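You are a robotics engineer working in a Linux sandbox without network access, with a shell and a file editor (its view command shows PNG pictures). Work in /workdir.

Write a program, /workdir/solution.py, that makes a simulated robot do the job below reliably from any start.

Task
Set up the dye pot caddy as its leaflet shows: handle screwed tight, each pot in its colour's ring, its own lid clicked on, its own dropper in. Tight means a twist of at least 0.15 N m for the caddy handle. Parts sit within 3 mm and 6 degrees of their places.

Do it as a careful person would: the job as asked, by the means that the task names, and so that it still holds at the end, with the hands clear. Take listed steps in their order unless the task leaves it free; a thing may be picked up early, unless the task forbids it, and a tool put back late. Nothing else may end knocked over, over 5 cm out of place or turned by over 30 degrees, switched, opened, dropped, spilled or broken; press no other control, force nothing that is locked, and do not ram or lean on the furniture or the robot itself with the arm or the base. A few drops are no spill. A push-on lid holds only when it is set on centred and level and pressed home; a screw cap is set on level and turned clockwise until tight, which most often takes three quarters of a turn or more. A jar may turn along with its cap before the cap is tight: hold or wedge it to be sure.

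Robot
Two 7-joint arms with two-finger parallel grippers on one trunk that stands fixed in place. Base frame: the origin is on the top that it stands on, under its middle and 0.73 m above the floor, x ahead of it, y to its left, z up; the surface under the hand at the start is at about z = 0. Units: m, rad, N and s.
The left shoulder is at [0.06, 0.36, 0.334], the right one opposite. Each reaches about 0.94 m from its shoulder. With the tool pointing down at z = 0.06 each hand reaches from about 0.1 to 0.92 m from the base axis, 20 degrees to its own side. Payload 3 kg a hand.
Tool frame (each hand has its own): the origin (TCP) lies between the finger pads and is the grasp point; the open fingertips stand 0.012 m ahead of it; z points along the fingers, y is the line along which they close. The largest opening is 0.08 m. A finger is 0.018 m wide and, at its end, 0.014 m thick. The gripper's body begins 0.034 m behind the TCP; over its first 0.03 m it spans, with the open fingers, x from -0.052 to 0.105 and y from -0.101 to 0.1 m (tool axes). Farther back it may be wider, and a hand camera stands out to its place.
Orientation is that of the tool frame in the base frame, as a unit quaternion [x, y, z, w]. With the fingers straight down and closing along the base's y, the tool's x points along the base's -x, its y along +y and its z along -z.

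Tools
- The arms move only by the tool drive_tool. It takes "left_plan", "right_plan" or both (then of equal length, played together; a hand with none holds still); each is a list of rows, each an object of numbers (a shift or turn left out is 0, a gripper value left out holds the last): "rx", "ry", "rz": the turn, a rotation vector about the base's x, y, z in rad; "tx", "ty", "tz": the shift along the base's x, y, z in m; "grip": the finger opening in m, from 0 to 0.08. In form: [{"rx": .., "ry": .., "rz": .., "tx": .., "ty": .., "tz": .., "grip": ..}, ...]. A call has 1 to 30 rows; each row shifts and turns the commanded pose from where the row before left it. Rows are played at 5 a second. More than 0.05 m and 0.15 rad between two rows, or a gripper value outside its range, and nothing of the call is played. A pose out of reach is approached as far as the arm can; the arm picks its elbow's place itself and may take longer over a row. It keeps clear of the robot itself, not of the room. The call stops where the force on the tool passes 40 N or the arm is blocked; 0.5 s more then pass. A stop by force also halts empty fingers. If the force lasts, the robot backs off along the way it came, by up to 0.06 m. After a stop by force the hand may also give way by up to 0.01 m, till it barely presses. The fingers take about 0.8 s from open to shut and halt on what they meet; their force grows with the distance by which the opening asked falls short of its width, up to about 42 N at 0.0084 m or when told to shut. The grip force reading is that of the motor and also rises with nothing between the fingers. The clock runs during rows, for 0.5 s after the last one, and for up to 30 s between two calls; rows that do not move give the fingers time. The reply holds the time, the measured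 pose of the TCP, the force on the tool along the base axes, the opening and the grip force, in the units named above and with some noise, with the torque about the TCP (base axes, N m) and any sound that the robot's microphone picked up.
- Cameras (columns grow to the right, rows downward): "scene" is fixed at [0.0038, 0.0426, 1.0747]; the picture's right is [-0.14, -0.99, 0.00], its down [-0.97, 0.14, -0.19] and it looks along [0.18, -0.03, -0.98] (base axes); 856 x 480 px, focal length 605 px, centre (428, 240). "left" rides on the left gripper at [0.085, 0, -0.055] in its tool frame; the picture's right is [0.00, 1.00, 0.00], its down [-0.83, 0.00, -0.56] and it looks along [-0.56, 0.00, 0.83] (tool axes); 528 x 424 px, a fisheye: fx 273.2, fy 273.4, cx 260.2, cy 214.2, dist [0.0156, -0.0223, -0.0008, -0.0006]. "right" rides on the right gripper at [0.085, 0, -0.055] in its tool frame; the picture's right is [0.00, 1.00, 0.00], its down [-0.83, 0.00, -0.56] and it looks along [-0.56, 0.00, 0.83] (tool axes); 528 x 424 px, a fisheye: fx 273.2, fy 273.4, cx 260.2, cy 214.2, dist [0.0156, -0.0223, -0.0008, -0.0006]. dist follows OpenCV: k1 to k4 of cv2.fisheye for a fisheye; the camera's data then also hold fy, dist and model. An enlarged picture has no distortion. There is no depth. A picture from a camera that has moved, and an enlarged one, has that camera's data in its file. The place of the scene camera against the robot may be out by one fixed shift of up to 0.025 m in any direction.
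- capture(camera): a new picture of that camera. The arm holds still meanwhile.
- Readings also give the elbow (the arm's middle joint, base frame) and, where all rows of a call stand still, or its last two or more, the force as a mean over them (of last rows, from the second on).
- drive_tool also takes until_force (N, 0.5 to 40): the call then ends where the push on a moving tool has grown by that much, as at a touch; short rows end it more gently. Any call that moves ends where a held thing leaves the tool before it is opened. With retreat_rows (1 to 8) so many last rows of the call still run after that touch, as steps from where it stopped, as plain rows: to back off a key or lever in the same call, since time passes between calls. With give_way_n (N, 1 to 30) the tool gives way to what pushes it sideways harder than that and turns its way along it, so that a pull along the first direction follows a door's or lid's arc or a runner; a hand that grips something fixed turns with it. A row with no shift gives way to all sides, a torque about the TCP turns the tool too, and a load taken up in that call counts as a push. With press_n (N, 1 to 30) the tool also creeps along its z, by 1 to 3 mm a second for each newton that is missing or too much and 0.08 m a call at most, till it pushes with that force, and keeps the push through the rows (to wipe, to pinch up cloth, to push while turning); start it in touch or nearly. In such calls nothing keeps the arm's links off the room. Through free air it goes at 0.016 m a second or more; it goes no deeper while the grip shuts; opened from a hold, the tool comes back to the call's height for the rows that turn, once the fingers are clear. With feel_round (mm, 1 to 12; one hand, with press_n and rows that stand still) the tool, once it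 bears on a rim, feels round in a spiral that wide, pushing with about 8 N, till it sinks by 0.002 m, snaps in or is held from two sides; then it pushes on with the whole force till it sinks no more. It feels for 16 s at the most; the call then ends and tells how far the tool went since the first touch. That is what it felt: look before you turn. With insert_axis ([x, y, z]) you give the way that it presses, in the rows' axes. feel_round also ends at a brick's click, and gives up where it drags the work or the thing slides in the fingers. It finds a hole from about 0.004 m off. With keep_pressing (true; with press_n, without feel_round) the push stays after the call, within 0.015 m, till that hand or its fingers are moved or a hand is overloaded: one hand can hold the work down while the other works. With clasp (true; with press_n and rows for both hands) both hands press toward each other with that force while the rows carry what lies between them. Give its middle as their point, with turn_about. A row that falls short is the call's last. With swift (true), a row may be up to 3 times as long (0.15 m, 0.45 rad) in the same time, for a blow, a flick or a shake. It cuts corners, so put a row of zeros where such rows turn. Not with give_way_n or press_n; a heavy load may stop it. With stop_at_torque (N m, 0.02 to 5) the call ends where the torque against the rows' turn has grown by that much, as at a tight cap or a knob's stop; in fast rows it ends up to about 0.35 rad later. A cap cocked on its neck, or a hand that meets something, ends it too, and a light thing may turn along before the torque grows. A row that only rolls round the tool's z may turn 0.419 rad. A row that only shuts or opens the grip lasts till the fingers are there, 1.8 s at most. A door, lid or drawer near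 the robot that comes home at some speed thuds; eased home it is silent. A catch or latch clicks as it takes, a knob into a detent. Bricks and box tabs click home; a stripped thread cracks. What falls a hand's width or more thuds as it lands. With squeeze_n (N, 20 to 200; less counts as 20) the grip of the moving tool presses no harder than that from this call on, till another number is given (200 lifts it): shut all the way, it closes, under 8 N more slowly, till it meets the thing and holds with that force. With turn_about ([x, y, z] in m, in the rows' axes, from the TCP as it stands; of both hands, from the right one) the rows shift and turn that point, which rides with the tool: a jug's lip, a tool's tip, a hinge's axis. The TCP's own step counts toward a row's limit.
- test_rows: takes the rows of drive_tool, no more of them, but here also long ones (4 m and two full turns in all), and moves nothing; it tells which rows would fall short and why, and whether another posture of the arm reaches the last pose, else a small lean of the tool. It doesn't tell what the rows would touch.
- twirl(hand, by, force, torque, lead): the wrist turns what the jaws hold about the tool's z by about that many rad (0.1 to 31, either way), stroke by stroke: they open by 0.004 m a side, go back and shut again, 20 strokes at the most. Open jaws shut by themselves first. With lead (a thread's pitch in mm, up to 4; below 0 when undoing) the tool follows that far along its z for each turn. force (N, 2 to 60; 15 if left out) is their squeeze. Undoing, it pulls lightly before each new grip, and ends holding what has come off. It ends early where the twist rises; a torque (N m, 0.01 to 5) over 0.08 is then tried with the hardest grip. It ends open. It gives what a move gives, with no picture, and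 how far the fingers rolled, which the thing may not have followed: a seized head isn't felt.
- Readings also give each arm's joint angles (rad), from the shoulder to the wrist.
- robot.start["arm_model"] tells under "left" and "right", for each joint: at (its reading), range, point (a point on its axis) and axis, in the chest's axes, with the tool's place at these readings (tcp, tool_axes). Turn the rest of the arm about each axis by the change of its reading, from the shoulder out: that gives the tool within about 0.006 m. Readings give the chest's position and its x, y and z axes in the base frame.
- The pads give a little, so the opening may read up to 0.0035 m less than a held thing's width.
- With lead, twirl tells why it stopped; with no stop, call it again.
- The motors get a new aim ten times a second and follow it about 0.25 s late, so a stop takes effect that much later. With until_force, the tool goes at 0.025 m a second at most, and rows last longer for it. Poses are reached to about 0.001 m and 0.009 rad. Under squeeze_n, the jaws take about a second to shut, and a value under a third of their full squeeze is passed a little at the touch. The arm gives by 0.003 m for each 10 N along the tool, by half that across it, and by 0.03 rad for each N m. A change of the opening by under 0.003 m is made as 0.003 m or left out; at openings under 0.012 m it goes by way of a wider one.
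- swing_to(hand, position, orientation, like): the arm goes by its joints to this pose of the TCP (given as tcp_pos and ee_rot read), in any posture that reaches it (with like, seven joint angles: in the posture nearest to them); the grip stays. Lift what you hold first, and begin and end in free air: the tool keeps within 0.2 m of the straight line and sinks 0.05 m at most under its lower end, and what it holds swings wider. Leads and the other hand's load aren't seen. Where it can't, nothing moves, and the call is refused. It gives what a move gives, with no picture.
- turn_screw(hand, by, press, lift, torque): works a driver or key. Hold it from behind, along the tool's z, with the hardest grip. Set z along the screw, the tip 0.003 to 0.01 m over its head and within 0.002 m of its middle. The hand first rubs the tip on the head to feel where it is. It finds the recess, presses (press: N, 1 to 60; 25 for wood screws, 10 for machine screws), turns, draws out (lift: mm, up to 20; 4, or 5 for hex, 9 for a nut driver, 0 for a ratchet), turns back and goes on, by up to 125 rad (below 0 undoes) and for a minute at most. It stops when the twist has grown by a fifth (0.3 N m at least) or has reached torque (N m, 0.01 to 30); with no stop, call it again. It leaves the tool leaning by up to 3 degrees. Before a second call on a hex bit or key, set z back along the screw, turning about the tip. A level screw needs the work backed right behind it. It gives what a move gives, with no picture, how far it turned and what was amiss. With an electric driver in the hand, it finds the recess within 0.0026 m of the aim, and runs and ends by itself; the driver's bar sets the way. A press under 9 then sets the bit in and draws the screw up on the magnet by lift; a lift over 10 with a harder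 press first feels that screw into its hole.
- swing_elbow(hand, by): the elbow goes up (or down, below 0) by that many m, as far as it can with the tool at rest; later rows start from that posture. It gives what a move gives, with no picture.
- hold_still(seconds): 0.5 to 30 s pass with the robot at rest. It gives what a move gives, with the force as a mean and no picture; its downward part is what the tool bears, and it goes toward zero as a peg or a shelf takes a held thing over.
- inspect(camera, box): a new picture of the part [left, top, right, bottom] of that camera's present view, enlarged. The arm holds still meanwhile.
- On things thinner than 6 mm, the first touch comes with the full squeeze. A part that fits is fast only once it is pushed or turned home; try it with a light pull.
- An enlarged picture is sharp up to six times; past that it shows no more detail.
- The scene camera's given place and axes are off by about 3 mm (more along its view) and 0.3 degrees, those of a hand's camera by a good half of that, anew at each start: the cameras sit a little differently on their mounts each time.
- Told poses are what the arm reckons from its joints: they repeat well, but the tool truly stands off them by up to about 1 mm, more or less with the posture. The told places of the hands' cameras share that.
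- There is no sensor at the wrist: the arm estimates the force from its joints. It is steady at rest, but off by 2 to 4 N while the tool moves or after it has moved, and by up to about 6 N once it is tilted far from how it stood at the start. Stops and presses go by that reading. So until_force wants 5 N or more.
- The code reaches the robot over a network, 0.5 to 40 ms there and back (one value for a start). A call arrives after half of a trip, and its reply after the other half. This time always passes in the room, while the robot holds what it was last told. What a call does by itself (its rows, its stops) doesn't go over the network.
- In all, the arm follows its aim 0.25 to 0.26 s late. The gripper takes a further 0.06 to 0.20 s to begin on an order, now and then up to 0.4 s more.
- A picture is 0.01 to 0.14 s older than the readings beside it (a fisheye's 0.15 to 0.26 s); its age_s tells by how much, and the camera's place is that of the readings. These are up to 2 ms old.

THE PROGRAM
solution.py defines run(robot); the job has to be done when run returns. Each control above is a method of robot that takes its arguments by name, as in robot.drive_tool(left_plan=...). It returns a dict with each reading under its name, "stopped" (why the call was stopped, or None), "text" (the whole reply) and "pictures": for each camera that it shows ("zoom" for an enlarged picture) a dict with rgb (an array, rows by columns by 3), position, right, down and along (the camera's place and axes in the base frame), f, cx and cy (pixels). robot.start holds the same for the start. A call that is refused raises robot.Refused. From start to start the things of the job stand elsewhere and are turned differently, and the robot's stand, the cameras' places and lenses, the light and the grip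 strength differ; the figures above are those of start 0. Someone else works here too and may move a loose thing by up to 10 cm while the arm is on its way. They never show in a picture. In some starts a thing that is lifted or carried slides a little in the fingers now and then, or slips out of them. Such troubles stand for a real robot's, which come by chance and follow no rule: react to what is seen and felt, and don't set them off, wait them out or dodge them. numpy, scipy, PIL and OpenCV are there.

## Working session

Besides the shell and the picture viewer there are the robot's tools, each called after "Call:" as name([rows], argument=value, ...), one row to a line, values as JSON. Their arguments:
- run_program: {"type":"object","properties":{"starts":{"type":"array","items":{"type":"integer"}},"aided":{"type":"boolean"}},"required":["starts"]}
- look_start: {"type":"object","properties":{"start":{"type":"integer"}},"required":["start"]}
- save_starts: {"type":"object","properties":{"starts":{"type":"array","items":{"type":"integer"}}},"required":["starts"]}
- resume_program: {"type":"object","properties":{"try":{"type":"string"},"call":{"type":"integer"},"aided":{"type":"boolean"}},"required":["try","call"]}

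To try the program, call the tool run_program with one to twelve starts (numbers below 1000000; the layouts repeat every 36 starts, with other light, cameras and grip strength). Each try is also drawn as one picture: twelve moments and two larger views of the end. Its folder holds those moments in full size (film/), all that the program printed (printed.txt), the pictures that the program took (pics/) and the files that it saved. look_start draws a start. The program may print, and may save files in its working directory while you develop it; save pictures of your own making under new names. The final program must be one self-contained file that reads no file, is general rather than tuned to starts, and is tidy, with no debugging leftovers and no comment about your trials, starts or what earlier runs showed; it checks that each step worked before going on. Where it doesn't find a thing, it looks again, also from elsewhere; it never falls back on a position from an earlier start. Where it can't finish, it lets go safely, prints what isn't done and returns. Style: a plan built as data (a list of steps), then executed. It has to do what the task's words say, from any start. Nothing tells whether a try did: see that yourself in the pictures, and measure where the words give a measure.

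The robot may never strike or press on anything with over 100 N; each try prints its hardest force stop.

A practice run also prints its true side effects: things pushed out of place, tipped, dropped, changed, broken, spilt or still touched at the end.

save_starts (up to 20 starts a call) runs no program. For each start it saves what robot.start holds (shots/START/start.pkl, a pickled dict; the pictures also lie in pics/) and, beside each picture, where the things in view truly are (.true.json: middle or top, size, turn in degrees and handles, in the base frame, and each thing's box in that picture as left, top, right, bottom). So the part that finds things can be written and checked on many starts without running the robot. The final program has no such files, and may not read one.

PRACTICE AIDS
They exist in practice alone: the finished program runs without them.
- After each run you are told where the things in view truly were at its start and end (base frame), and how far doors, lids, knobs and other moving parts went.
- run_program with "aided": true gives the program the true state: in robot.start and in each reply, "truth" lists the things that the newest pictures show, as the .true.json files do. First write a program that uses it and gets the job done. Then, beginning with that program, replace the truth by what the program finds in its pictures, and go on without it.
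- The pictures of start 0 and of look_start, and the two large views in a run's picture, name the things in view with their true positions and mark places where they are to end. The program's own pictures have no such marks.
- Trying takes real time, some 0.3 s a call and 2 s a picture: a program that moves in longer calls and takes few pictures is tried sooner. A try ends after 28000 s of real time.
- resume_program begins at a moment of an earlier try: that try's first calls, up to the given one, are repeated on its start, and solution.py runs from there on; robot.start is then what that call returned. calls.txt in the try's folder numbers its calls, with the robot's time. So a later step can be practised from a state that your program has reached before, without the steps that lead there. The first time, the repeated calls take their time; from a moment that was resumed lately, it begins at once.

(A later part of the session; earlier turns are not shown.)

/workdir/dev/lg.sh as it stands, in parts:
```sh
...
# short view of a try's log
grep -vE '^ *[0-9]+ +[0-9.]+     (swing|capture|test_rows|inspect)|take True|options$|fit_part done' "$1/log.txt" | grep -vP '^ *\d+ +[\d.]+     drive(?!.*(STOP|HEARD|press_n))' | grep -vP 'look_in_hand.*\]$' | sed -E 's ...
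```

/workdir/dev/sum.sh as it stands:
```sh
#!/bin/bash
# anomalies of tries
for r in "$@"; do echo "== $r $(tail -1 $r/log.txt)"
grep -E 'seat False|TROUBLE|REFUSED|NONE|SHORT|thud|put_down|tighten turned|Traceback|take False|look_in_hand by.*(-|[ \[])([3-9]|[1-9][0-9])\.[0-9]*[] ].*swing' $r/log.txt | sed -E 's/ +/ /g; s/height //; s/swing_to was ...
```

Call:
run_program(starts=[348,349,350,351,352,353,354,355,356,357,358,359])

```text
start 348: the program ran to its end; ended at 784 s after 574 calls; force stops 0; side effects: none; picture: runs/038_start348/film.png
truly, at the start (base frame, m): pot caddy middle [0.199, -0.037, 0.019], turned -96.0 degrees; dye pot middle [0.259, -0.244, 0.029], turned 5.0 degrees; dropper middle [0.452, 0.2, 0.058], turned -73.0 degrees; dye pot middle [0.446, 0.428, 0.029], turned 158.0 degrees; dropper middle [0.422, 0.289, 0.058], turned -73.0 degrees; dye pot middle [0.374, -0.159, 0.029], turned -172.0 degrees; dropper middle [0.466, 0.153, 0.058], turned -73.0 degrees; dye pot middle [0.297, 0.377, 0.029], turned -179.0 degrees; dropper middle [0.436, 0.247, 0.058], turned -73.0 degrees; caddy handle middle [0.428, -0.034, 0.02], turned -120.0 degrees; pot lid middle [0.562, 0.32, 0.011], turned 78.0 degrees; pot lid middle [0.373, -0.338, 0.011], turned 140.0 degrees; pot lid middle [0.241, 0.141, 0.011], turned -159.0 degrees; pot lid middle [0.126, -0.222, 0.011], turned 105.0 degrees; dye pot caddy leaflet middle [0.616, -0.016, 0.133], turned -89.0 degrees; dropper block middle [0.443, 0.222, 0.02], turned -73.0 degrees
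truly, at the end (base frame, m): pot caddy middle [0.199, -0.037, 0.019], turned -96.0 degrees; dye pot middle [0.259, 0.011, 0.037], turned -60.0 degrees; dropper middle [0.259, 0.011, 0.072], turned 161.0 degrees; dye pot middle [0.249, -0.098, 0.037], turned 78.0 degrees; dropper middle [0.249, -0.098, 0.072], turned -86.0 degrees; dye pot middle [0.15, 0.023, 0.037], turned -109.0 degrees; dropper middle [0.15, 0.023, 0.072], turned -41.0 degrees; dye pot middle [0.139, -0.088, 0.037], turned 95.0 degrees; dropper middle [0.139, -0.088, 0.072], turned -153.0 degrees; caddy handle middle [0.199, -0.037, 0.091], turned -91.0 degrees; pot lid middle [0.259, 0.011, 0.068], turned -76.0 degrees; pot lid middle [0.249, -0.098, 0.068], turned 45.0 degrees; pot lid middle [0.15, 0.023, 0.068], turned 85.0 degrees; pot lid middle [0.139, -0.088, 0.068], turned -25.0 degrees
click the green lid on: the green lid is not where it was
click the blue lid on: the blue lid slipped out of the fingers
The caddy is set up.

start 349: the program ran to its end; ended at 698 s after 501 calls; force stops 0; side effects: none; picture: runs/038_start349/film.png
truly, at the start (base frame, m): pot caddy middle [0.37, -0.07, 0.019], turned 8.0 degrees; dye pot middle [0.272, -0.362, 0.029], turned -32.0 degrees; dropper middle [0.457, 0.181, 0.058], turned -86.0 degrees; dye pot middle [0.366, 0.168, 0.029], turned -94.0 degrees; dropper middle [0.448, 0.276, 0.058], turned -86.0 degrees; dye pot middle [0.472, -0.249, 0.029], turned -148.0 degrees; dropper middle [0.46, 0.133, 0.058], turned -86.0 degrees; dye pot middle [0.196, 0.131, 0.029], turned 61.0 degrees; dropper middle [0.452, 0.231, 0.058], turned -86.0 degrees; caddy handle middle [0.534, -0.377, 0.02], turned -63.0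 degrees; pot lid middle [0.197, 0.026, 0.011], turned 84.0 degrees; pot lid middle [0.131, -0.061, 0.011], turned 33.0 degrees; pot lid middle [0.216, 0.248, 0.011], turned -4.0 degrees; pot lid middle [0.399, -0.357, 0.011], turned 33.0 degrees; dye pot caddy leaflet middle [0.624, -0.11, 0.133], turned -90.0 degrees; dropper block middle [0.454, 0.205, 0.02], turned -86.0 degrees
truly, at the end (base frame, m): pot caddy middle [0.367, -0.069, 0.019], turned 10.0 degrees; dye pot middle [0.303, -0.024, 0.037], turned 16.0 degrees; dropper middle [0.303, -0.023, 0.072], turned -91.0 degrees; dye pot middle [0.411, -0.005, 0.037], turned -68.0 degrees; dropper middle [0.411, -0.005, 0.072], turned 6.0 degrees; dye pot middle [0.322, -0.132, 0.037], turned -72.0 degrees; dropper middle [0.322, -0.132, 0.072], turned -136.0 degrees; dye pot middle [0.43, -0.113, 0.037], turned 41.0 degrees; dropper middle [0.43, -0.113, 0.072], turned -54.0 degrees; caddy handle middle [0.367, -0.069, 0.091], turned 3.0 degrees; pot lid middle [0.303, -0.024, 0.068], turned -108.0 degrees; pot lid middle [0.411, -0.005, 0.068], turned 111.0 degrees; pot lid middle [0.322, -0.132, 0.068], turned -39.0 degrees; pot lid middle [0.43, -0.113, 0.068], turned 57.0 degrees
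set the yellow pot in its ring: the yellow pot is not where it was
The caddy is set up.

start 350: the program ran to its end; ended at 1091 s after 704 calls; force stops 0; side effects: none; picture: runs/038_start350/film.png
truly, at the start (base frame, m): pot caddy middle [0.335, 0.01, 0.019], turned -100.0 degrees; dye pot middle [0.392, -0.204, 0.029], turned 113.0 degrees; dropper middle [0.371, 0.219, 0.058], turned -92.0 degrees; dye pot middle [0.578, 0.272, 0.029], turned -6.0 degrees; dropper middle [0.371, 0.314, 0.058], turned -92.0 degrees; dye pot middle [0.287, -0.326, 0.029], turned 76.0 degrees; dropper middle [0.369, 0.171, 0.058], turned -92.0 degrees; dye pot middle [0.482, 0.415, 0.029], turned 119.0 degrees; dropper middle [0.371, 0.269, 0.058], turned -92.0 degrees; caddy handle middle [0.103, -0.115, 0.02], turned 146.0 degrees; pot lid middle [0.213, 0.238, 0.011], turned 142.0 degrees; pot lid middle [0.162, -0.237, 0.011], turned -146.0 degrees; pot lid middle [0.238, 0.357, 0.011], turned 125.0 degrees; pot lid middle [0.122, 0.008, 0.011], turned -170.0 degrees; dye pot caddy leaflet middle [0.574, -0.013, 0.133], turned -90.0 degrees; dropper block middle [0.37, 0.244, 0.02], turned -92.0 degrees
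truly, at the end (base frame, m): pot caddy middle [0.334, 0.01, 0.019], turned -99.0 degrees; dye pot middle [0.397, 0.056, 0.037], turned 59.0 degrees; dropper middle [0.371, 0.219, 0.058], turned -92.0 degrees; dye pot middle [0.64, 0.283, 0.024], turned -69.0 degrees; dropper middle [0.371, 0.314, 0.058], turned -92.0 degrees; dye pot middle [0.289, 0.074, 0.037], turned 82.0 degrees; dropper middle [0.369, 0.171, 0.058], turned -92.0 degrees; dye pot middle [0.272, -0.035, 0.037], turned 42.0 degrees; dropper middle [0.371, 0.269, 0.058], turned -92.0 degrees; caddy handle middle [0.334, 0.01, 0.091], turned 127.0 degrees; pot lid middle [0.213, 0.238, 0.011], turned 142.0 degrees; pot lid middle [0.162, -0.237, 0.011], turned -146.0 degrees; pot lid middle [0.238, 0.357, 0.011], turned 125.0 degrees; pot lid middle [0.122, 0.008, 0.011], turned -170.0 degrees
stand the handle on its stud: the handle slipped out of the fingers
set the yellow pot in its ring: the yellow pot slipped out of the fingers
set the yellow pot in its ring: the yellow pot cannot be taken so that it fits its place
set the yellow pot in its ring: the yellow pot cannot be taken so that it fits its place
set the yellow pot in its ring: the yellow pot cannot be taken so that it fits its place
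set the yellow pot in its ring: the yellow pot cannot be taken so that it fits its place
set the yellow pot in its ring: the yellow pot cannot be taken so that it fits its place
set the yellow pot in its ring: the yellow pot cannot be taken so that it fits its place
set the yellow pot in its ring: the yellow pot cannot be taken so that it fits its place
set the yellow pot in its ring: the yellow pot cannot be taken so that it fits its place
NOT DONE: set the yellow pot in its ring
NOT DONE: click the red lid on
NOT DONE: click the yellow lid on
NOT DONE: click the green lid on
NOT DONE: click the blue lid on
NOT DONE: put the red dropper in
NOT DONE: put the yellow dropper in
NOT DONE: put the green dropper in
NOT DONE: put the blue dropper in

start 351: the program ran to its end; ended at 691 s after 504 calls; force stops 0; side effects: none; picture: runs/038_start351/film.png
truly, at the start (base frame, m): pot caddy middle [0.378, -0.116, 0.019], turned -98.0 degrees; dye pot middle [0.304, -0.278, 0.029], turned 12.0 degrees; dropper middle [0.458, 0.164, 0.058], turned -103.0 degrees; dye pot middle [0.328, 0.162, 0.029], turned 19.0 degrees; dropper middle [0.478, 0.257, 0.058], turned -103.0 degrees; dye pot middle [0.344, 0.078, 0.029], turned -88.0 degrees; dropper middle [0.448, 0.117, 0.058], turned -103.0 degrees; dye pot middle [0.313, 0.26, 0.029], turned -137.0 degrees; dropper middle [0.468, 0.213, 0.058], turned -103.0 degrees; caddy handle middle [0.163, -0.189, 0.02], turned 20.0 degrees; pot lid middle [0.212, -0.006, 0.011], turned -94.0 degrees; pot lid middle [0.411, -0.305, 0.011], turned 146.0 degrees; pot lid middle [0.186, 0.204, 0.011], turned -15.0 degrees; pot lid middle [0.2, -0.106, 0.011], turned -1.0 degrees; dye pot caddy leaflet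 middle [0.625, -0.097, 0.133], turned -90.0 degrees; dropper block middle [0.462, 0.188, 0.02], turned -103.0 degrees
truly, at the end (base frame, m): pot caddy middle [0.379, -0.116, 0.019], turned -97.0 degrees; dye pot middle [0.44, -0.068, 0.037], turned -33.0 degrees; dropper middle [0.441, -0.068, 0.072], turned -21.0 degrees; dye pot middle [0.427, -0.177, 0.037], turned -34.0 degrees; dropper middle [0.427, -0.177, 0.072], turned -102.0 degrees; dye pot middle [0.331, -0.055, 0.037], turned -125.0 degrees; dropper middle [0.332, -0.055, 0.072], turned -49.0 degrees; dye pot middle [0.318, -0.165, 0.037], turned 150.0 degrees; dropper middle [0.318, -0.166, 0.072], turned 175.0 degrees; caddy handle middle [0.379, -0.116, 0.091], turned -23.0 degrees; pot lid middle [0.44, -0.068, 0.068], turned -34.0 degrees; pot lid middle [0.427, -0.177, 0.068], turned 94.0 degrees; pot lid middle [0.331, -0.055, 0.068], turned -171.0 degrees; pot lid middle [0.318, -0.165, 0.068], turned -66.0 degrees
set the green pot in its ring: the green pot is not where it was
The caddy is set up.

start 352: the program ran to its end; ended at 677 s after 503 calls; force stops 0; side effects: none; picture: runs/038_start352/film.png
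truly, at the start (base frame, m): pot caddy middle [0.352, -0.086, 0.019], turned -92.0 degrees; dye pot middle [0.445, -0.367, 0.029], turned 38.0 degrees; dropper middle [0.455, 0.157, 0.058], turned -90.0 degrees; dye pot middle [0.342, 0.228, 0.029], turned -2.0 degrees; dropper middle [0.453, 0.251, 0.058], turned -90.0 degrees; dye pot middle [0.451, -0.254, 0.029], turned -20.0 degrees; dropper middle [0.455, 0.108, 0.058], turned -90.0 degrees; dye pot middle [0.533, 0.129, 0.029], turned -53.0 degrees; dropper middle [0.454, 0.206, 0.058], turned -90.0 degrees; caddy handle middle [0.297, -0.279, 0.02], turned 179.0 degrees; pot lid middle [0.186, 0.217, 0.011], turned 103.0 degrees; pot lid middle [0.269, -0.36, 0.011], turned 29.0 degrees; pot lid middle [0.298, 0.111, 0.011], turned 68.0 degrees; pot lid middle [0.193, -0.172, 0.011], turned -93.0 degrees; dye pot caddy leaflet middle [0.623, -0.176, 0.133], turned -90.0 degrees; dropper block middle [0.453, 0.181, 0.02], turned -90.0 degrees
truly, at the end (base frame, m): pot caddy middle [0.35, -0.086, 0.019], turned -88.0 degrees; dye pot middle [0.403, -0.03, 0.037], turned 100.0 degrees; dropper middle [0.402, -0.03, 0.072], turned -110.0 degrees; dye pot middle [0.406, -0.14, 0.037], turned 112.0 degrees; dropper middle [0.406, -0.141, 0.072], turned -95.0 degrees; dye pot middle [0.293, -0.033, 0.037], turned 79.0 degrees; dropper middle [0.293, -0.033, 0.072], turned -28.0 degrees; dye pot middle [0.296, -0.144, 0.037], turned -119.0 degrees; dropper middle [0.295, -0.144, 0.072], turned -171.0 degrees; caddy handle middle [0.35, -0.086, 0.091], turned -178.0 degrees; pot lid middle [0.403, -0.03, 0.068], turned 152.0 degrees; pot lid middle [0.406, -0.14, 0.068], turned -31.0 degrees; pot lid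 middle [0.293, -0.033, 0.068], turned -154.0 degrees; pot lid middle [0.296, -0.144, 0.068], turned 35.0 degrees
The caddy is set up.

start 353: the program ran to its end; ended at 631 s after 467 calls; force stops 0; side effects: none; picture: runs/038_start353/film.png
truly, at the start (base frame, m): pot caddy middle [0.312, 0.057, 0.019], turned -84.0 degrees; dye pot middle [0.302, -0.121, 0.029], turned 0.0 degrees; dropper middle [0.376, 0.261, 0.058], turned -98.0 degrees; dye pot middle [0.225, 0.331, 0.029], turned -154.0 degrees; dropper middle [0.388, 0.354, 0.058], turned -98.0 degrees; dye pot middle [0.286, -0.227, 0.029], turned -77.0 degrees; dropper middle [0.369, 0.213, 0.058], turned -98.0 degrees; dye pot middle [0.145, 0.241, 0.029], turned 119.0 degrees; dropper middle [0.382, 0.31, 0.058], turned -98.0 degrees; caddy handle middle [0.425, -0.193, 0.02], turned -41.0 degrees; pot lid middle [0.509, 0.355, 0.011], turned -105.0 degrees; pot lid middle [0.217, -0.331, 0.011], turned 90.0 degrees; pot lid middle [0.136, 0.101, 0.011], turned 65.0 degrees; pot lid middle [0.022, -0.155, 0.011], turned 162.0 degrees; dye pot caddy leaflet middle [0.574, 0.04, 0.133], turned -90.0 degrees; dropper block middle [0.378, 0.285, 0.02], turned -98.0 degrees
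truly, at the end (base frame, m): pot caddy middle [0.311, 0.055, 0.019], turned -82.0 degrees; dye pot middle [0.358, 0.118, 0.037], turned 44.0 degrees; dropper middle [0.357, 0.118, 0.072], turned -8.0 degrees; dye pot middle [0.374, 0.009, 0.037], turned -132.0 degrees; dropper middle [0.373, 0.008, 0.072], turned 113.0 degrees; dye pot middle [0.247, 0.103, 0.037], turned -23.0 degrees; dropper middle [0.247, 0.103, 0.072], turned -30.0 degrees; dye pot middle [0.264, -0.007, 0.037], turned 29.0 degrees; dropper middle [0.264, -0.007, 0.072], turned -112.0 degrees; caddy handle middle [0.311, 0.055, 0.091], turned 120.0 degrees; pot lid middle [0.358, 0.118, 0.068], turned -128.0 degrees; pot lid middle [0.374, 0.009, 0.068], turned 51.0 degrees; pot lid middle [0.247, 0.103, 0.068], turned -159.0 degrees; pot lid middle [0.264, -0.007, 0.068], turned 11.0 degrees
The caddy is set up.

start 354: the program ran to its end; ended at 627 s after 453 calls; force stops 0; side effects: none; picture: runs/038_start354/film.png
truly, at the start (base frame, m): pot caddy middle [0.346, 0.095, 0.019], turned -93.0 degrees; dye pot middle [0.211, -0.125, 0.029], turned 76.0 degrees; dropper middle [0.449, 0.338, 0.058], turned -87.0 degrees; dye pot middle [0.224, 0.384, 0.029], turned 48.0 degrees; dropper middle [0.442, 0.433, 0.058], turned -87.0 degrees; dye pot middle [0.294, -0.109, 0.029], turned -2.0 degrees; dropper middle [0.451, 0.29, 0.058], turned -87.0 degrees; dye pot middle [0.196, 0.213, 0.029], turned -171.0 degrees; dropper middle [0.445, 0.388, 0.058], turned -87.0 degrees; caddy handle middle [0.401, -0.196, 0.02], turned -55.0 degrees; pot lid middle [0.339, 0.255, 0.011], turned 111.0 degrees; pot lid middle [0.125, -0.195, 0.011], turned -60.0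 degrees; pot lid middle [0.334, 0.349, 0.011], turned -10.0 degrees; pot lid middle [0.429, -0.077, 0.011], turned 171.0 degrees; dye pot caddy leaflet middle [0.605, 0.076, 0.133], turned -88.0 degrees; dropper block middle [0.446, 0.362, 0.02], turned -87.0 degrees
truly, at the end (base frame, m): pot caddy middle [0.345, 0.094, 0.019], turned -92.0 degrees; dye pot middle [0.403, 0.148, 0.037], turned 59.0 degrees; dropper middle [0.404, 0.148, 0.072], turned -14.0 degrees; dye pot middle [0.399, 0.037, 0.037], turned 48.0 degrees; dropper middle [0.399, 0.036, 0.072], turned -96.0 degrees; dropper middle [0.292, 0.151, 0.072], turned -29.0 degrees; dye pot middle [0.288, 0.041, 0.037], turned 165.0 degrees; dropper middle [0.289, 0.041, 0.072], turned -148.0 degrees; caddy handle middle [0.345, 0.094, 0.091], turned 24.0 degrees; pot lid middle [0.403, 0.148, 0.068], turned 56.0 degrees; pot lid middle [0.399, 0.037, 0.068], turned -100.0 degrees; pot lid middle [0.291, 0.15, 0.068], turned -64.0 degrees; pot lid middle [0.288, 0.041, 0.068], turned -166.0 degrees
The caddy is set up.

start 355: the program ran to its end; ended at 690 s after 516 calls; force stops 0; side effects: none; picture: runs/038_start355/film.png
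truly, at the start (base frame, m): pot caddy middle [0.378, -0.039, 0.019], turned -73.0 degrees; dye pot middle [0.128, -0.076, 0.029], turned -163.0 degrees; dropper middle [0.465, 0.178, 0.058], turned -98.0 degrees; dye pot middle [0.548, 0.357, 0.029], turned -27.0 degrees; dropper middle [0.477, 0.272, 0.058], turned -98.0 degrees; dye pot middle [0.189, -0.283, 0.029], turned 178.0 degrees; dropper middle [0.458, 0.13, 0.058], turned -98.0 degrees; dye pot middle [0.446, 0.391, 0.029], turned -173.0 degrees; dropper middle [0.471, 0.227, 0.058], turned -98.0 degrees; caddy handle middle [0.524, -0.331, 0.02], turned 46.0 degrees; pot lid middle [0.236, 0.146, 0.011], turned -106.0 degrees; pot lid middle [0.322, -0.26, 0.011], turned 26.0 degrees; pot lid middle [0.212, 0.365, 0.011], turned -83.0 degrees; pot lid middle [0.284, -0.362, 0.011], turned 2.0 degrees; dye pot caddy leaflet middle [0.624, -0.01, 0.133], turned -90.0 degrees; dropper block middle [0.467, 0.202, 0.02], turned -98.0 degrees
truly, at the end (base frame, m): pot caddy middle [0.378, -0.038, 0.019], turned -71.0 degrees; dye pot middle [0.414, 0.032, 0.037], turned -107.0 degrees; dropper middle [0.414, 0.032, 0.072], turned -57.0 degrees; dye pot middle [0.448, -0.071, 0.037], turned -121.0 degrees; dropper middle [0.448, -0.071, 0.072], turned 101.0 degrees; dropper middle [0.308, -0.004, 0.072], turned -140.0 degrees; dye pot middle [0.344, -0.108, 0.037], turned 146.0 degrees; dropper middle [0.344, -0.108, 0.072], turned -170.0 degrees; caddy handle middle [0.378, -0.038, 0.091], turned -179.0 degrees; pot lid middle [0.414, 0.032, 0.068], turned -50.0 degrees; pot lid middle [0.448, -0.071, 0.068], turned 14.0 degrees; pot lid middle [0.308, -0.004, 0.068], turned 130.0 degrees; pot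 lid middle [0.344, -0.108, 0.068], turned 126.0 degrees
set the green pot in its ring: the fingers met something on the way to the green pot
The caddy is set up.

start 356: the program ran to its end; ended at 595 s after 447 calls; force stops 0; side effects: none; picture: runs/038_start356/film.png
truly, at the start (base frame, m): pot caddy middle [0.374, 0.109, 0.019], turned 57.0 degrees; dye pot middle [0.402, -0.291, 0.029], turned 27.0 degrees; dropper middle [0.447, 0.372, 0.058], turned -105.0 degrees; dye pot middle [0.356, 0.343, 0.029], turned -94.0 degrees; dropper middle [0.471, 0.463, 0.058], turned -105.0 degrees; dye pot middle [0.415, -0.087, 0.029], turned 43.0 degrees; dropper middle [0.434, 0.325, 0.058], turned -105.0 degrees; dye pot middle [0.076, 0.127, 0.029], turned -14.0 degrees; dropper middle [0.46, 0.42, 0.058], turned -105.0 degrees; caddy handle middle [0.204, -0.035, 0.02], turned -89.0 degrees; pot lid middle [0.303, 0.497, 0.011], turned -47.0 degrees; pot lid middle [0.236, -0.265, 0.011], turned 122.0 degrees; pot lid middle [0.222, 0.335, 0.011], turned -68.0 degrees; pot lid middle [0.31, -0.094, 0.011], turned -132.0 degrees; dye pot caddy leaflet middle [0.624, 0.063, 0.133], turned -90.0 degrees; dropper block middle [0.452, 0.395, 0.02], turned -105.0 degrees
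truly, at the end (base frame, m): pot caddy middle [0.374, 0.11, 0.019], turned 58.0 degrees; dye pot middle [0.299, 0.092, 0.037], turned 145.0 degrees; dropper middle [0.299, 0.092, 0.072], turned -40.0 degrees; dye pot middle [0.356, 0.185, 0.037], turned -141.0 degrees; dropper middle [0.357, 0.185, 0.072], turned 72.0 degrees; dye pot middle [0.392, 0.035, 0.037], turned 71.0 degrees; dropper middle [0.392, 0.035, 0.072], turned -107.0 degrees; dye pot middle [0.45, 0.126, 0.037], turned -85.0 degrees; dropper middle [0.45, 0.127, 0.072], turned 133.0 degrees; caddy handle middle [0.374, 0.11, 0.091], turned 27.0 degrees; pot lid middle [0.299, 0.092, 0.068], turned 168.0 degrees; pot lid middle [0.356, 0.185, 0.068], turned 127.0 degrees; pot lid middle [0.392, 0.035, 0.068], turned -77.0 degrees; pot lid middle [0.45, 0.126, 0.068], turned -166.0 degrees
The caddy is set up.

start 357: the program ran to its end; ended at 712 s after 521 calls; force stops 0; side effects: none; picture: runs/038_start357/film.png
truly, at the start (base frame, m): pot caddy middle [0.363, 0.092, 0.019], turned -92.0 degrees; dye pot middle [0.335, -0.189, 0.029], turned 140.0 degrees; dropper middle [0.467, 0.349, 0.058], turned -92.0 degrees; dye pot middle [0.313, 0.262, 0.029], turned -93.0 degrees; dropper middle [0.469, 0.444, 0.058], turned -92.0 degrees; dye pot middle [0.538, -0.193, 0.029], turned 160.0 degrees; dropper middle [0.465, 0.301, 0.058], turned -92.0 degrees; dye pot middle [0.364, 0.354, 0.029], turned 91.0 degrees; dropper middle [0.468, 0.399, 0.058], turned -92.0 degrees; caddy handle middle [0.145, -0.096, 0.02], turned -151.0 degrees; pot lid middle [0.191, 0.103, 0.011], turned 130.0 degrees; pot lid middle [0.17, -0.218, 0.011], turned 61.0 degrees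; pot lid middle [0.269, 0.415, 0.011], turned -129.0 degrees; pot lid middle [0.263, -0.076, 0.011], turned -92.0 degrees; dye pot caddy leaflet middle [0.615, 0.092, 0.133], turned -90.0 degrees; dropper block middle [0.466, 0.373, 0.02], turned -92.0 degrees
truly, at the end (base frame, m): pot caddy middle [0.363, 0.092, 0.019], turned -91.0 degrees; dye pot middle [0.418, 0.146, 0.037], turned 125.0 degrees; dropper middle [0.418, 0.146, 0.072], turned -115.0 degrees; dye pot middle [0.418, 0.036, 0.037], turned -124.0 degrees; dropper middle [0.418, 0.036, 0.072], turned -93.0 degrees; dye pot middle [0.309, 0.147, 0.037], turned 47.0 degrees; dropper middle [0.309, 0.148, 0.072], turned -48.0 degrees; dye pot middle [0.308, 0.038, 0.037], turned 135.0 degrees; dropper middle [0.308, 0.038, 0.072], turned -69.0 degrees; caddy handle middle [0.363, 0.092, 0.091], turned 142.0 degrees; pot lid middle [0.418, 0.146, 0.068], turned -163.0 degrees; pot lid middle [0.418, 0.036, 0.068], turned 23.0 degrees; pot lid middle [0.309, 0.147, 0.068], turned 102.0 degrees; pot lid middle [0.308, 0.038, 0.068], turned 140.0 degrees
click the yellow lid on: the yellow lid is not where it was
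The caddy is set up.

start 358: the program ran to its end; ended at 669 s after 476 calls; force stops 0; side effects: none; picture: runs/038_start358/film.png
truly, at the start (base frame, m): pot caddy middle [0.362, -0.123, 0.019], turned -86.0 degrees; dye pot middle [0.4, -0.47, 0.029], turned 165.0 degrees; dropper middle [0.471, 0.116, 0.058], turned -94.0 degrees; dye pot middle [0.117, 0.196, 0.029], turned -69.0 degrees; dropper middle [0.476, 0.211, 0.058], turned -94.0 degrees; dye pot middle [0.307, 0.034, 0.029], turned -77.0 degrees; dropper middle [0.467, 0.068, 0.058], turned -94.0 degrees; dye pot middle [0.209, 0.064, 0.029], turned -62.0 degrees; dropper middle [0.474, 0.166, 0.058], turned -94.0 degrees; caddy handle middle [0.226, -0.365, 0.02], turned -93.0 degrees; pot lid middle [0.297, 0.155, 0.011], turned 109.0 degrees; pot lid middle [0.484, -0.393, 0.011], turned 97.0 degrees; pot lid middle [0.249, 0.248, 0.011], turned -165.0 degrees; pot lid middle [0.374, -0.312, 0.011], turned 178.0 degrees; dropper block middle [0.471, 0.14, 0.02], turned -94.0 degrees; dye pot caddy leaflet middle [0.625, -0.094, 0.133], turned -89.0 degrees
truly, at the end (base frame, m): pot caddy middle [0.362, -0.122, 0.019], turned -85.0 degrees; dye pot middle [0.412, -0.064, 0.037], turned -123.0 degrees; dropper middle [0.412, -0.064, 0.072], turned -120.0 degrees; dye pot middle [0.421, -0.172, 0.037], turned -42.0 degrees; dropper middle [0.42, -0.172, 0.072], turned 91.0 degrees; dye pot middle [0.302, -0.073, 0.037], turned -93.0 degrees; dropper middle [0.302, -0.072, 0.072], turned -150.0 degrees; dye pot middle [0.312, -0.182, 0.037], turned -80.0 degrees; dropper middle [0.313, -0.183, 0.072], turned -97.0 degrees; caddy handle middle [0.362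, -0.122, 0.091], turned 26.0 degrees; pot lid middle [0.412, -0.064, 0.068], turned 152.0 degrees; pot lid middle [0.421, -0.172, 0.068], turned -147.0 degrees; pot lid middle [0.302, -0.073, 0.068], turned 67.0 degrees; pot lid middle [0.312, -0.182, 0.068], turned 3.0 degrees
The caddy is set up.

start 359: the program ran to its end; ended at 882 s after 647 calls; force stops 0; side effects: none; picture: runs/038_start359/film.png
truly, at the start (base frame, m): pot caddy middle [0.241, -0.026, 0.019], turned -163.0 degrees; dye pot middle [0.616, -0.233, 0.029], turned -7.0 degrees; dropper middle [0.438, 0.263, 0.058], turned -99.0 degrees; dye pot middle [0.314, 0.161, 0.029], turned -18.0 degrees; dropper middle [0.451, 0.356, 0.058], turned -99.0 degrees; dye pot middle [0.444, 0.064, 0.029], turned -39.0 degrees; dropper middle [0.43, 0.215, 0.058], turned -99.0 degrees; dye pot middle [0.144, 0.191, 0.029], turned 24.0 degrees; dropper middle [0.445, 0.312, 0.058], turned -99.0 degrees; caddy handle middle [0.369, -0.202, 0.02], turned 7.0 degrees; pot lid middle [0.234, 0.309, 0.011], turned -114.0 degrees; pot lid middle [0.104, -0.238, 0.011], turned -81.0 degrees; pot lid middle [0.572, 0.357, 0.011], turned 17.0 degrees; pot lid middle [0.296, -0.365, 0.011], turned -122.0 degrees; dye pot caddy leaflet middle [0.615, 0.079, 0.133], turned -92.0 degrees; dropper block middle [0.44, 0.287, 0.02], turned -99.0 degrees
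truly, at the end (base frame, m): pot caddy middle [0.24, -0.026, 0.019], turned -161.0 degrees; dye pot middle [0.309, -0.06, 0.037], turned 117.0 degrees; dropper middle [0.309, -0.06, 0.072], turned -73.0 degrees; dye pot middle [0.205, -0.096, 0.037], turned -60.0 degrees; dropper middle [0.204, -0.096, 0.072], turned -163.0 degrees; dye pot middle [0.275, 0.044, 0.037], turned -67.0 degrees; dropper middle [0.275, 0.044, 0.072], turned -95.0 degrees; dye pot middle [0.169, 0.008, 0.037], turned -123.0 degrees; dropper middle [0.169, 0.008, 0.072], turned -126.0 degrees; caddy handle middle [0.24, -0.026, 0.091], turned -12.0 degrees; pot lid middle [0.309, -0.06, 0.068], turned -43.0 degrees; pot lid middle [0.205, -0.096, 0.068], turned 154.0 degrees; pot lid middle [0.275, 0.044, 0.068], turned -14.0 degrees; pot lid middle [0.169, 0.008, 0.068], turned -28.0 degrees
set the green pot in its ring: something has been moved
click the yellow lid on: the fingers met something on the way to the yellow lid
click the green lid on: the green lid slipped out of the fingers
The caddy is set up.
```

```bash
cd /workdir; W=100 dev/sum.sh runs/038_* | cut -c1-900; grep -nE 'TROUBLE|thud|hunt|trace|take |recover' runs/038_start350/log.txt | cut -c1-220 | head -40
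```

```text
== runs/038_start348  573  784.2 END cpu 103
44 put_down [ 0.4 -0.019 0. ] lean 0|44 REFUSED it found no way there|138 tighten turned 19.1 |299 look_at TROUBLE the green lid is not where it was score 0.10|370 look_in_hand by [0.4 0.4 3.9] swing -0.1 lean 0.3 score 0.79 0.93 0.92 0.60 0.21 0.16 0.09 0.24|379 glide TROUBLE the blue lid slipped out of the fingers|
== runs/038_start349  501  698.1 END cpu 73
42 put_down [ 0.48 -0.4703 0. ] lean 0|143 tighten turned 19.2 |179 look_at TROUBLE the yellow pot is not where it was score 0.11|233 seat False 12.2 mm, off [1.3 0.6] |
== runs/038_start350  704 1090.9 END cpu 207
44 glide TROUBLE the handle slipped out of the fingers|100 put_down [ 0.373 -0.3347 0.022 ] lean 92|127 put_down [ 0.44 -0.3347 0. ] lean 0|127 take_stance NONE of 0 |127 take_stance NONE of 0 |127 take_stance NONE of 0 |223 tighten turned 19.0 |260 glide TROUBLE the yellow pot slipped out of the fingers|298 travel TROUBLE the arm does not take the posture asked for|306 fit_part TROUBLE the yellow pot cannot be taken so that it fits its place|389 fit_part TROUBLE the yellow pot cannot be taken so that it fits its place|443 fit_part TROUBLE the yellow pot cannot be taken so that it fits its place|495 fit_part TROUBLE the yellow pot cannot be taken so that it fits its place|547 fit_part TROUBLE the yellow pot cannot be taken so that it fits its place|599 fit_part TROUBLE the yellow pot cannot be taken so that it fits its place|651 fit_part TROUBLE the yellow pot cannot be taken so that it 
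== runs/038_start351  503  690.8 END cpu 85
41 put_down [ 0.32 -0.4173 0. ] lean 0|41 REFUSED it found no way there|129 tighten turned 19.0 |190 look_at TROUBLE the green pot is not where it was score 0.12|225 travel TROUBLE the arm does not take the posture asked for|248 seat False 10.3 mm, off [-0.5 -0.3] |
== runs/038_start352  503  677.4 END cpu 56
43 put_down [ 0.5 -0.4983 0. ] lean 0|43 take_stance NONE of 0 |43 take_stance NONE of 0 |179 tighten turned 19.1 |
== runs/038_start353  466  630.6 END cpu 66
43 put_down [ 0.42 -0.2808 0. ] lean 0|43 take_stance NONE of 0 |43 REFUSED it found no way there|140 tighten turned 19.1 |218 test_rows r SHORT row 4, 5 (row 4: the arm would meet the robot's body; short by 0.01 m and 0.0 |221 test_rows r SHORT row 4, 5 (row 4: the arm would meet the robot's body; short by 0.007 m and 0.0|239 look_in_hand by [ 3. 0.1 -1.1] swing -0.1 lean 0.1 score 0.84 0.63 0.54 0.55 0.49 0.44 0.41 0.71|
== runs/038_start354  453  627.5 END cpu 58
41 put_down [ 0.38 -0.2299 0. ] lean 0|134 tighten turned 19.1 |
== runs/038_start355  516  689.9 END cpu 67
43 put_down [0.32 0.2703 0. ] lean 0|131 tighten turned 19.1 |192 take TROUBLE the fingers met something on the way to the green pot|323 travel TROUBLE the arm does not take the posture asked for|327 travel TROUBLE the arm does not take the posture asked for|397 travel TROUBLE the arm does not take the posture asked for|401 travel TROUBLE the arm does not take the posture asked for|417 travel TROUBLE the arm does not take the posture asked for|421 travel TROUBLE the arm does not take the posture asked for|
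== runs/038_start356  446  595.2 END cpu 62
44 put_down [ 0.2 -0.0176 0. ] lean 0|44 REFUSED it found no way there|131 tighten turned 19.1 |
== runs/038_start357  521  711.9 END cpu 75
41 put_down [ 0.353 -0.2884 0.022 ] lean 92|41 take_stance NONE of 0 |41 take_stance NONE of 0 |41 take_stance NONE of 0 |64 put_down [ 0.42 -0.2884 0. ] lean 0|64 take_stance NONE of 0 |151 tighten turned 19.0 |292 look_at TROUBLE the yellow lid is not where it was score 0.15|387 travel TROUBLE the arm does not take the posture asked for|391 travel TROUBLE the arm does not take the posture asked for|
== runs/038_start358  475  669.3 END cpu 70
43 put_down [ 0.193 -0.4157 0.022 ] lean 92|71 put_down [ 0.26 -0.4157 0. ] lean 0|72 REFUSED it found no way there|163 tighten turned 19.1 |
== runs/038_start359  642  882.5 END cpu 109
41 put_down [ 0.4 -0.1998 0. ] lean 0|141 tighten turned 19.0 |201 check_surroundings TROUBLE something has been moved|312 test_rows l SHORT row 4, 5 (row 4: the arm would meet the robot's body; short by 0.016 m and 0.0|314 test_rows l SHORT row 4, 5 (row 4: the arm would meet the robot's body; short by 0.02 m and 0.0 |316 test_rows l SHORT row 4, 5 (row 4: the arm would meet the robot's body; short by 0.018 m and 0.0|318 test_rows l SHORT row 3, 4, 5 (row 3: the arm would meet the robot's body; short by 0.022 m and |318 take_stance NONE of 38 |318 take False |320 test_rows l SHORT row 4, 5 (row 4: the arm would meet the robot's body; short by 0.009 m and 0.0|322 test_rows l SHORT row 3, 4, 5 (row 3: the arm would meet the robot's body; short by 0.022 m and |325 test_rows l SHORT row 4, 5 (row 4: the arm would meet the robot's body; short by 0.012 m and 0.0|327 test_rows l SHORT row 4, 5
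26:  31   36.8 take handle 85 options
42:  44   68.7 glide TROUBLE the handle slipped out of the fingers
43:  44   68.7 recover !!!!!!
76:  84  131.4 trace handle [0.334 0.01  0.096] 4 w 0.38 lean 92 [ 0.1   -0.113  0.02 ]  
80:  87  137.4 hunt handle as read 
83:  87  137.4 take handle 83 options
101: 100  162.7 take True 
115: 111  177.2 take handle 19 options
135: 127  204.6 take True 
153: 139  220.9 take handle 141 options
173: 155  242.5 take True 
254: 223  357.2 take red pot 2316 options
270: 235  375.1 take True 
289: 247  387.3 take yellow pot 69 options
304: 260  404.5 glide TROUBLE the yellow pot slipped out of the fingers
305: 260  404.5 recover !!!!!!
336: 298  461.7 travel TROUBLE the arm does not take the posture asked for
345: 306  475.8 trace yellow pot [ 0.379 -0.052  0.038] 4 w 0.22 lean 144 [ 0.382 -0.05   0.012]  
346: 306  475.8 hunt yellow pot as read 
349: 306  475.8 fit_part TROUBLE the yellow pot cannot be taken so that it fits its place
350: 306  475.8 recover !!!!!!
371: 332  511.0 take green pot 1453 options
391: 347  547.8 take True 
412: 361  562.8 take blue pot 1237 options
429: 374  581.3 take True 
451: 389  597.1 fit_part TROUBLE the yellow pot cannot be taken so that it fits its place
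452: 389  597.1 recover !!!!!!
493: 443  668.4 fit_part TROUBLE the yellow pot cannot be taken so that it fits its place
494: 443  668.4 recover !!!!!!
533: 495  746.2 fit_part TROUBLE the yellow pot cannot be taken so that it fits its place
534: 495  746.2 recover !!!!!!
573: 547  826.7 fit_part TROUBLE the yellow pot cannot be taken so that it fits its place
574: 547  826.7 recover !!!!!!
613: 599  906.9 fit_part TROUBLE the yellow pot cannot be taken so that it fits its place
614: 599  906.9 recover !!!!!!
653: 651  986.5 fit_part TROUBLE the yellow pot cannot be taken so that it fits its place
654: 651  986.5 recover !!!!!!
693: 703 1067.1 fit_part TROUBLE the yellow pot cannot be taken so that it fits its place
```

View /workdir/runs/038_start350/film.png

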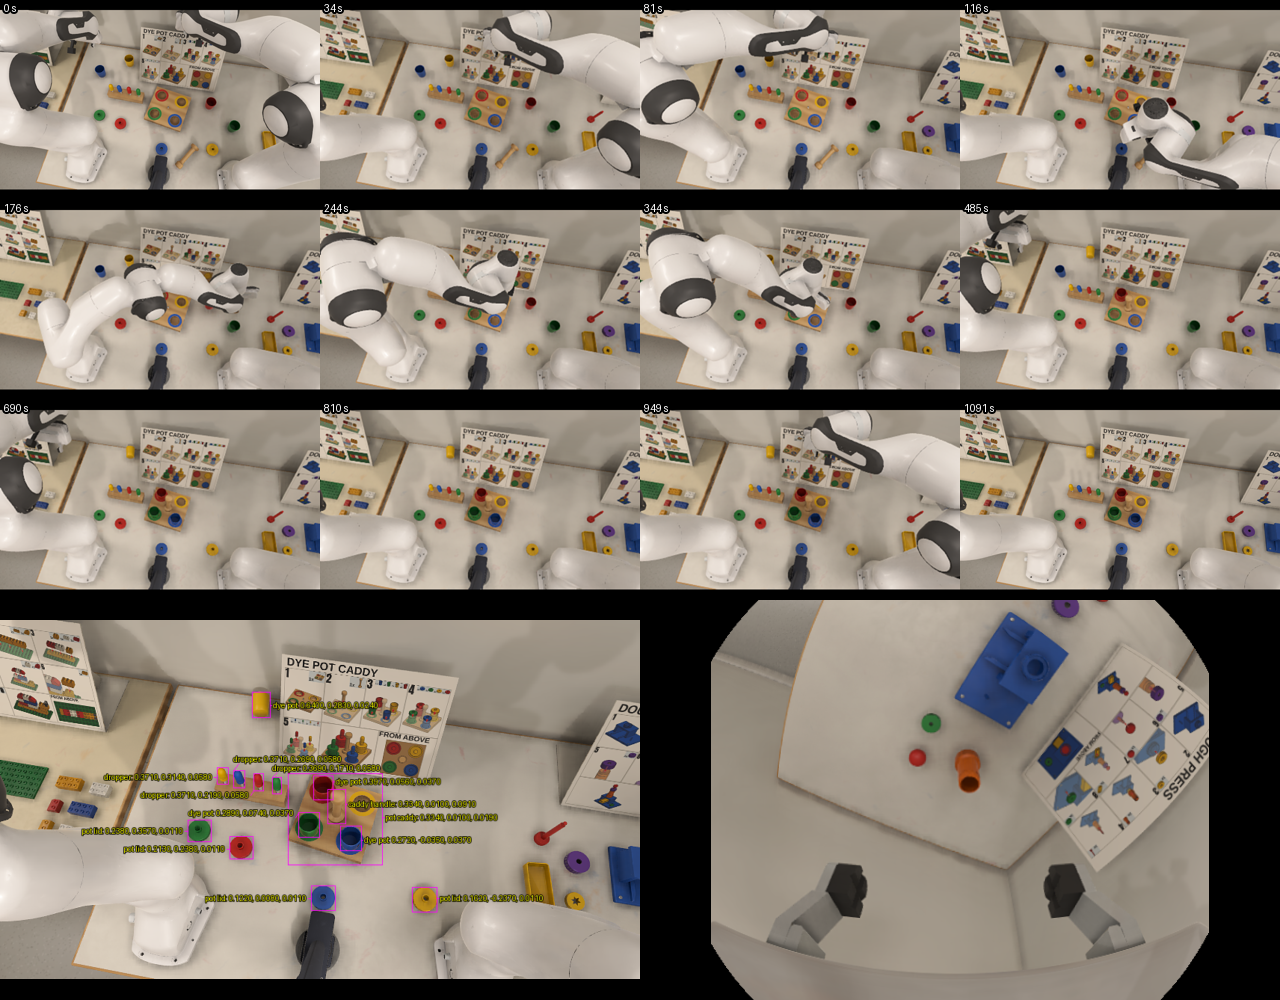

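```bash
cd /workdir; for r in runs/02[1-9]_* runs/030_* runs/032_* runs/03[78]_*; do [ -f $r/log.txt ] || continue; s=$(grep -E 'TROUBLE.*slipped|hunt ' $r/log.txt | sed -E 's/^ *[0-9]+ +[0-9.]+ //; s/ out of the fingers//; s/TROUBLE the //; s/ cpu.*//' | head -6 | tr '\n' '|'); n=$(grep -c 'NOT DONE' $r/printed.txt); [ -n "$s" ] && echo "${r#runs/} nd=$n $s"; done; ls -d runs/02[1-9]_* runs/030_* runs/032_* runs/03[78]_* | wc -l; cat dev/strayplan.py dev/strays.py dev/why.py
```

```text
025_start154 nd=5 travel handle slipped|
025_start156 nd=0 travel handle slipped|
025_start179 nd=0 glide handle slipped|glide handle slipped|
026_start183 nd=5 glide yellow lid slipped|
028_start240 nd=14 travel handle slipped|
028_start242 nd=0 travel red pot slipped|
029_start15 nd=0 glide handle slipped|glide green dropper slipped|
029_start9 nd=0 glide blue pot slipped|
030_start312 nd=0 glide yellow dropper slipped|
030_start315 nd=0 travel red pot slipped|
030_start318 nd=0 travel handle slipped|
030_start319 nd=0 travel handle slipped|
030_start321 nd=0 glide handle slipped|
032_start326 nd=0 hunt handle astray |hunt red pot astray |
037_start336 nd=0 hunt handle astray |hunt yellow dropper HOME|
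037_start337 nd=0 travel handle slipped|hunt handle astray |glide handle slipped|hunt handle astray|
037_start339 nd=0 hunt yellow lid astray |
037_start340 nd=0 hunt handle astray |
037_start342 nd=0 hunt blue lid astray |glide red dropper slipped|hunt red dropper astray |
037_start343 nd=9 glide handle slipped|hunt handle astray |travel blue pot slipped|hunt blue pot astray |hunt blue pot astray|hunt blue pot astray|
038_start348 nd=0 hunt green lid astray |glide blue lid slipped|hunt blue lid astray |
038_start349 nd=0 hunt yellow pot astray |
038_start350 nd=9 glide handle slipped|hunt handle as read |glide yellow pot slipped|hunt yellow pot as read |
038_start351 nd=0 hunt green pot astray |
038_start355 nd=0 hunt green pot astray |
038_start357 nd=0 hunt yellow lid astray |
038_start359 nd=0 hunt yellow lid astray |glide green lid slipped|hunt green lid astray |
101
import sys; sys.path.insert(0,'/workdir/dev')
from fake import *
import copy
def plan(R,W,part,pose,label,quiet=False):
    s=int(R.split('start')[1]); start=pickle.load(open(f'/workdir/shots/{s%36}/start.pkl','rb'))
    class Rb: pass
    Rb.start=start; job=FakeJob(Rb); job.arms=FakeArms(start); job.arms.job=job; job.notes=[]; job.worst=0; job.last=None
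    job.world=W; job.arms.q={h:S.PARKED.copy() for h in S.HANDS}; job.cur=part; job.fresh=True
    part.pose,part.astray,part.home=pose,True,False
    t0=time.time()
    try: job.fit_part(part); res='ok'
    except S.Trouble as e: res='FAIL %s'%str(e)[-40:]
    if not quiet or res!='ok': print(label,part.colour[0],part.kind,part.middle(pose).round(3),'lean %.0f'%(S.lean_of(pose)/S.DEG),','.join(job.notes),res,'%.0fs'%(time.time()-t0),flush=True)
    return job
def stray_cases(runs):
    for R in runs:
        t=Try(S,R.split('/')[-1]); ns=sorted(t.meta); poses=pickle.load(open(t.R+'/traced.pkl','rb'))
        first=pickle.load(open(sorted(glob.glob(t.R+'/world*.pkl'))[0],'rb'))['others']
        for d in pickle.load(open(t.R+'/drops.pkl','rb')):
            if d['part'] in poses:
                W=t.world(ns[d['pics'][0]]); W.others=list(first); part=W.parts[d['part']]
                for p in W.parts:
                    if p.kind==part.kind: break
                    p.home,p.pose=True,None
                yield R,W,part,poses[d['part']]
if __name__=='__main__':
    for R,W,part,pose in stray_cases(sys.argv[2:]):
        if part.kind in('pot','dropper') and part.agree(pose,W.place_of(part)): continue
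        if S.lies(pose) and part.kind in sys.argv[1]: plan(R,W,part,pose,R[-2:])
import sys,time; sys.path.insert(0,'/workdir/dev')
from off import *
np.set_printoptions(precision=3,suppress=True,linewidth=200)
S=load()
def cases(runs):
    for R in runs:
        t=Try(S,R.split('/')[-1]); ns=sorted(t.meta)
        try: drops=pickle.load(open(t.R+'/drops.pkl','rb'))
        except FileNotFoundError: continue
        first=pickle.load(open(sorted(glob.glob(t.R+'/world*.pkl'))[0],'rb'))['others']; t.poses={}
        for d in drops:
            a,b,c,e=d['pics']; W=t.world(ns[a]); part=W.parts[d['part']]; W.strangers=list(first); W.others=list(first)
            for k,p in t.poses.items():
                if W.parts[k].pose is None and not W.parts[k].home and W.parts[k] is not part: W.parts[k].pose=p
            lost=[p for p in W.parts if p is not part and p.colour==part.colour and p.pose is None and not p.home]
            if d['true']: yield t,d,W,part,ns[a:b],ns[b:c],ns[c:e],not lost
def err(part,pose,true):
    if pose is None: return 'NONE'
    return 'err %s tilt %3.0f/%3d'%(((S.placed(pose,S.UP*part.spec.height/2)-true['centre'])*1e3).round(0),S.lean_of(pose)/S.DEG,true['tilt'])
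if __name__=='__main__':
    for t,d,W,part,A,B,C,clean in cases(sys.argv[1:]):
        pics=[t.pic(n) for n in A]; pts=np.array(W.whereabouts(pics,part)); close=[t.pic(n) for n in C]
        if not close: continue
        tc=np.array(d['true']['centre']); k=np.argmin(S.length(pts-tc)); pt=pts[k] if S.length(pts[k]-tc)<.07 else tc
        t0=time.time(); w,p2=W.trace(pics,close,part,pt)
        t.poses[d['part']]=p2
        print(t.R[-2:],'%-10s'%(part.colour[0]+' '+part.kind),'' if clean else '*','z%d'%(tc[2]*1e3),k,int(S.length(pts-tc)[k]*1e3),len(C),err(part,p2,d['true'])[4:].replace('.','').replace('tilt',''),'%.2f'%w,' '.join('%d/%d'%(a*100,b*100) for a,b in W.debug),'H' if S.length(part.middle(W.place_of(part))-tc)<.035 else '',flush=True)
        pickle.dump(t.poses,open(t.R+'/traced.pkl','wb'))
import sys; sys.path.insert(0,'/workdir/dev')
from fake import *
def job_for(r):
    s=int(r.split('start')[1].strip('/'))
    start=pickle.load(open(f'/workdir/shots/{s%36}/start.pkl','rb'))
    class R: pass
    R.start=start; job=FakeJob(R); job.arms=FakeArms(start); job.arms.job=job; job.notes=[]; job.worst=0
    job.world=saved_world(sorted(glob.glob(r+'/world*.pkl'))[0]); job.arms.q={h:S.PARKED.copy() for h in S.HANDS}
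    return job
def best(job,part,hand,tools,opening):
    room=job.room(hand,opening,[part]); out=[]
    hc=room.of_hand(tools)
    for T,c in zip(tools,hc):
        if c<-.03: continue
        q=S.postures(hand,T)
        if len(q):
            q=q[::3]; a=room.of_arm(q); k=np.argmax(a); out.append((a[k],c,np.degrees(S.heading(T[:,1]))-90,q[k]))
    return hc.max(),sorted(out,key=lambda o:-o[0])
if __name__=='__main__':
    np.set_printoptions(precision=2,suppress=True)
    job=job_for(sys.argv[1]); part=job.world.part(sys.argv[2],sys.argv[3])
    for p in job.world.parts:
        if p is part or p.kind==part.kind: break
        p.home=True
    for g in S.grasps(part):
        for hand in S.HANDS:
            hc,o=best(job,part,hand,g.tools,g.opening); T=g.tools[0]
            if o: print(hand[0],'tilt %.0f pen %.1f h %.3f'%(np.degrees(np.arctan2(T[2,0],-T[2,2])),g.penalty,(np.linalg.inv(part.pose)@T)[2,3]),'handmax %.3f'%hc,'n ik',len(o),'best arm %.3f hand %.3f yaw %.0f'%o[0][:3],o[0][3],'stances',len(job.picking(part,hand,g)))
```

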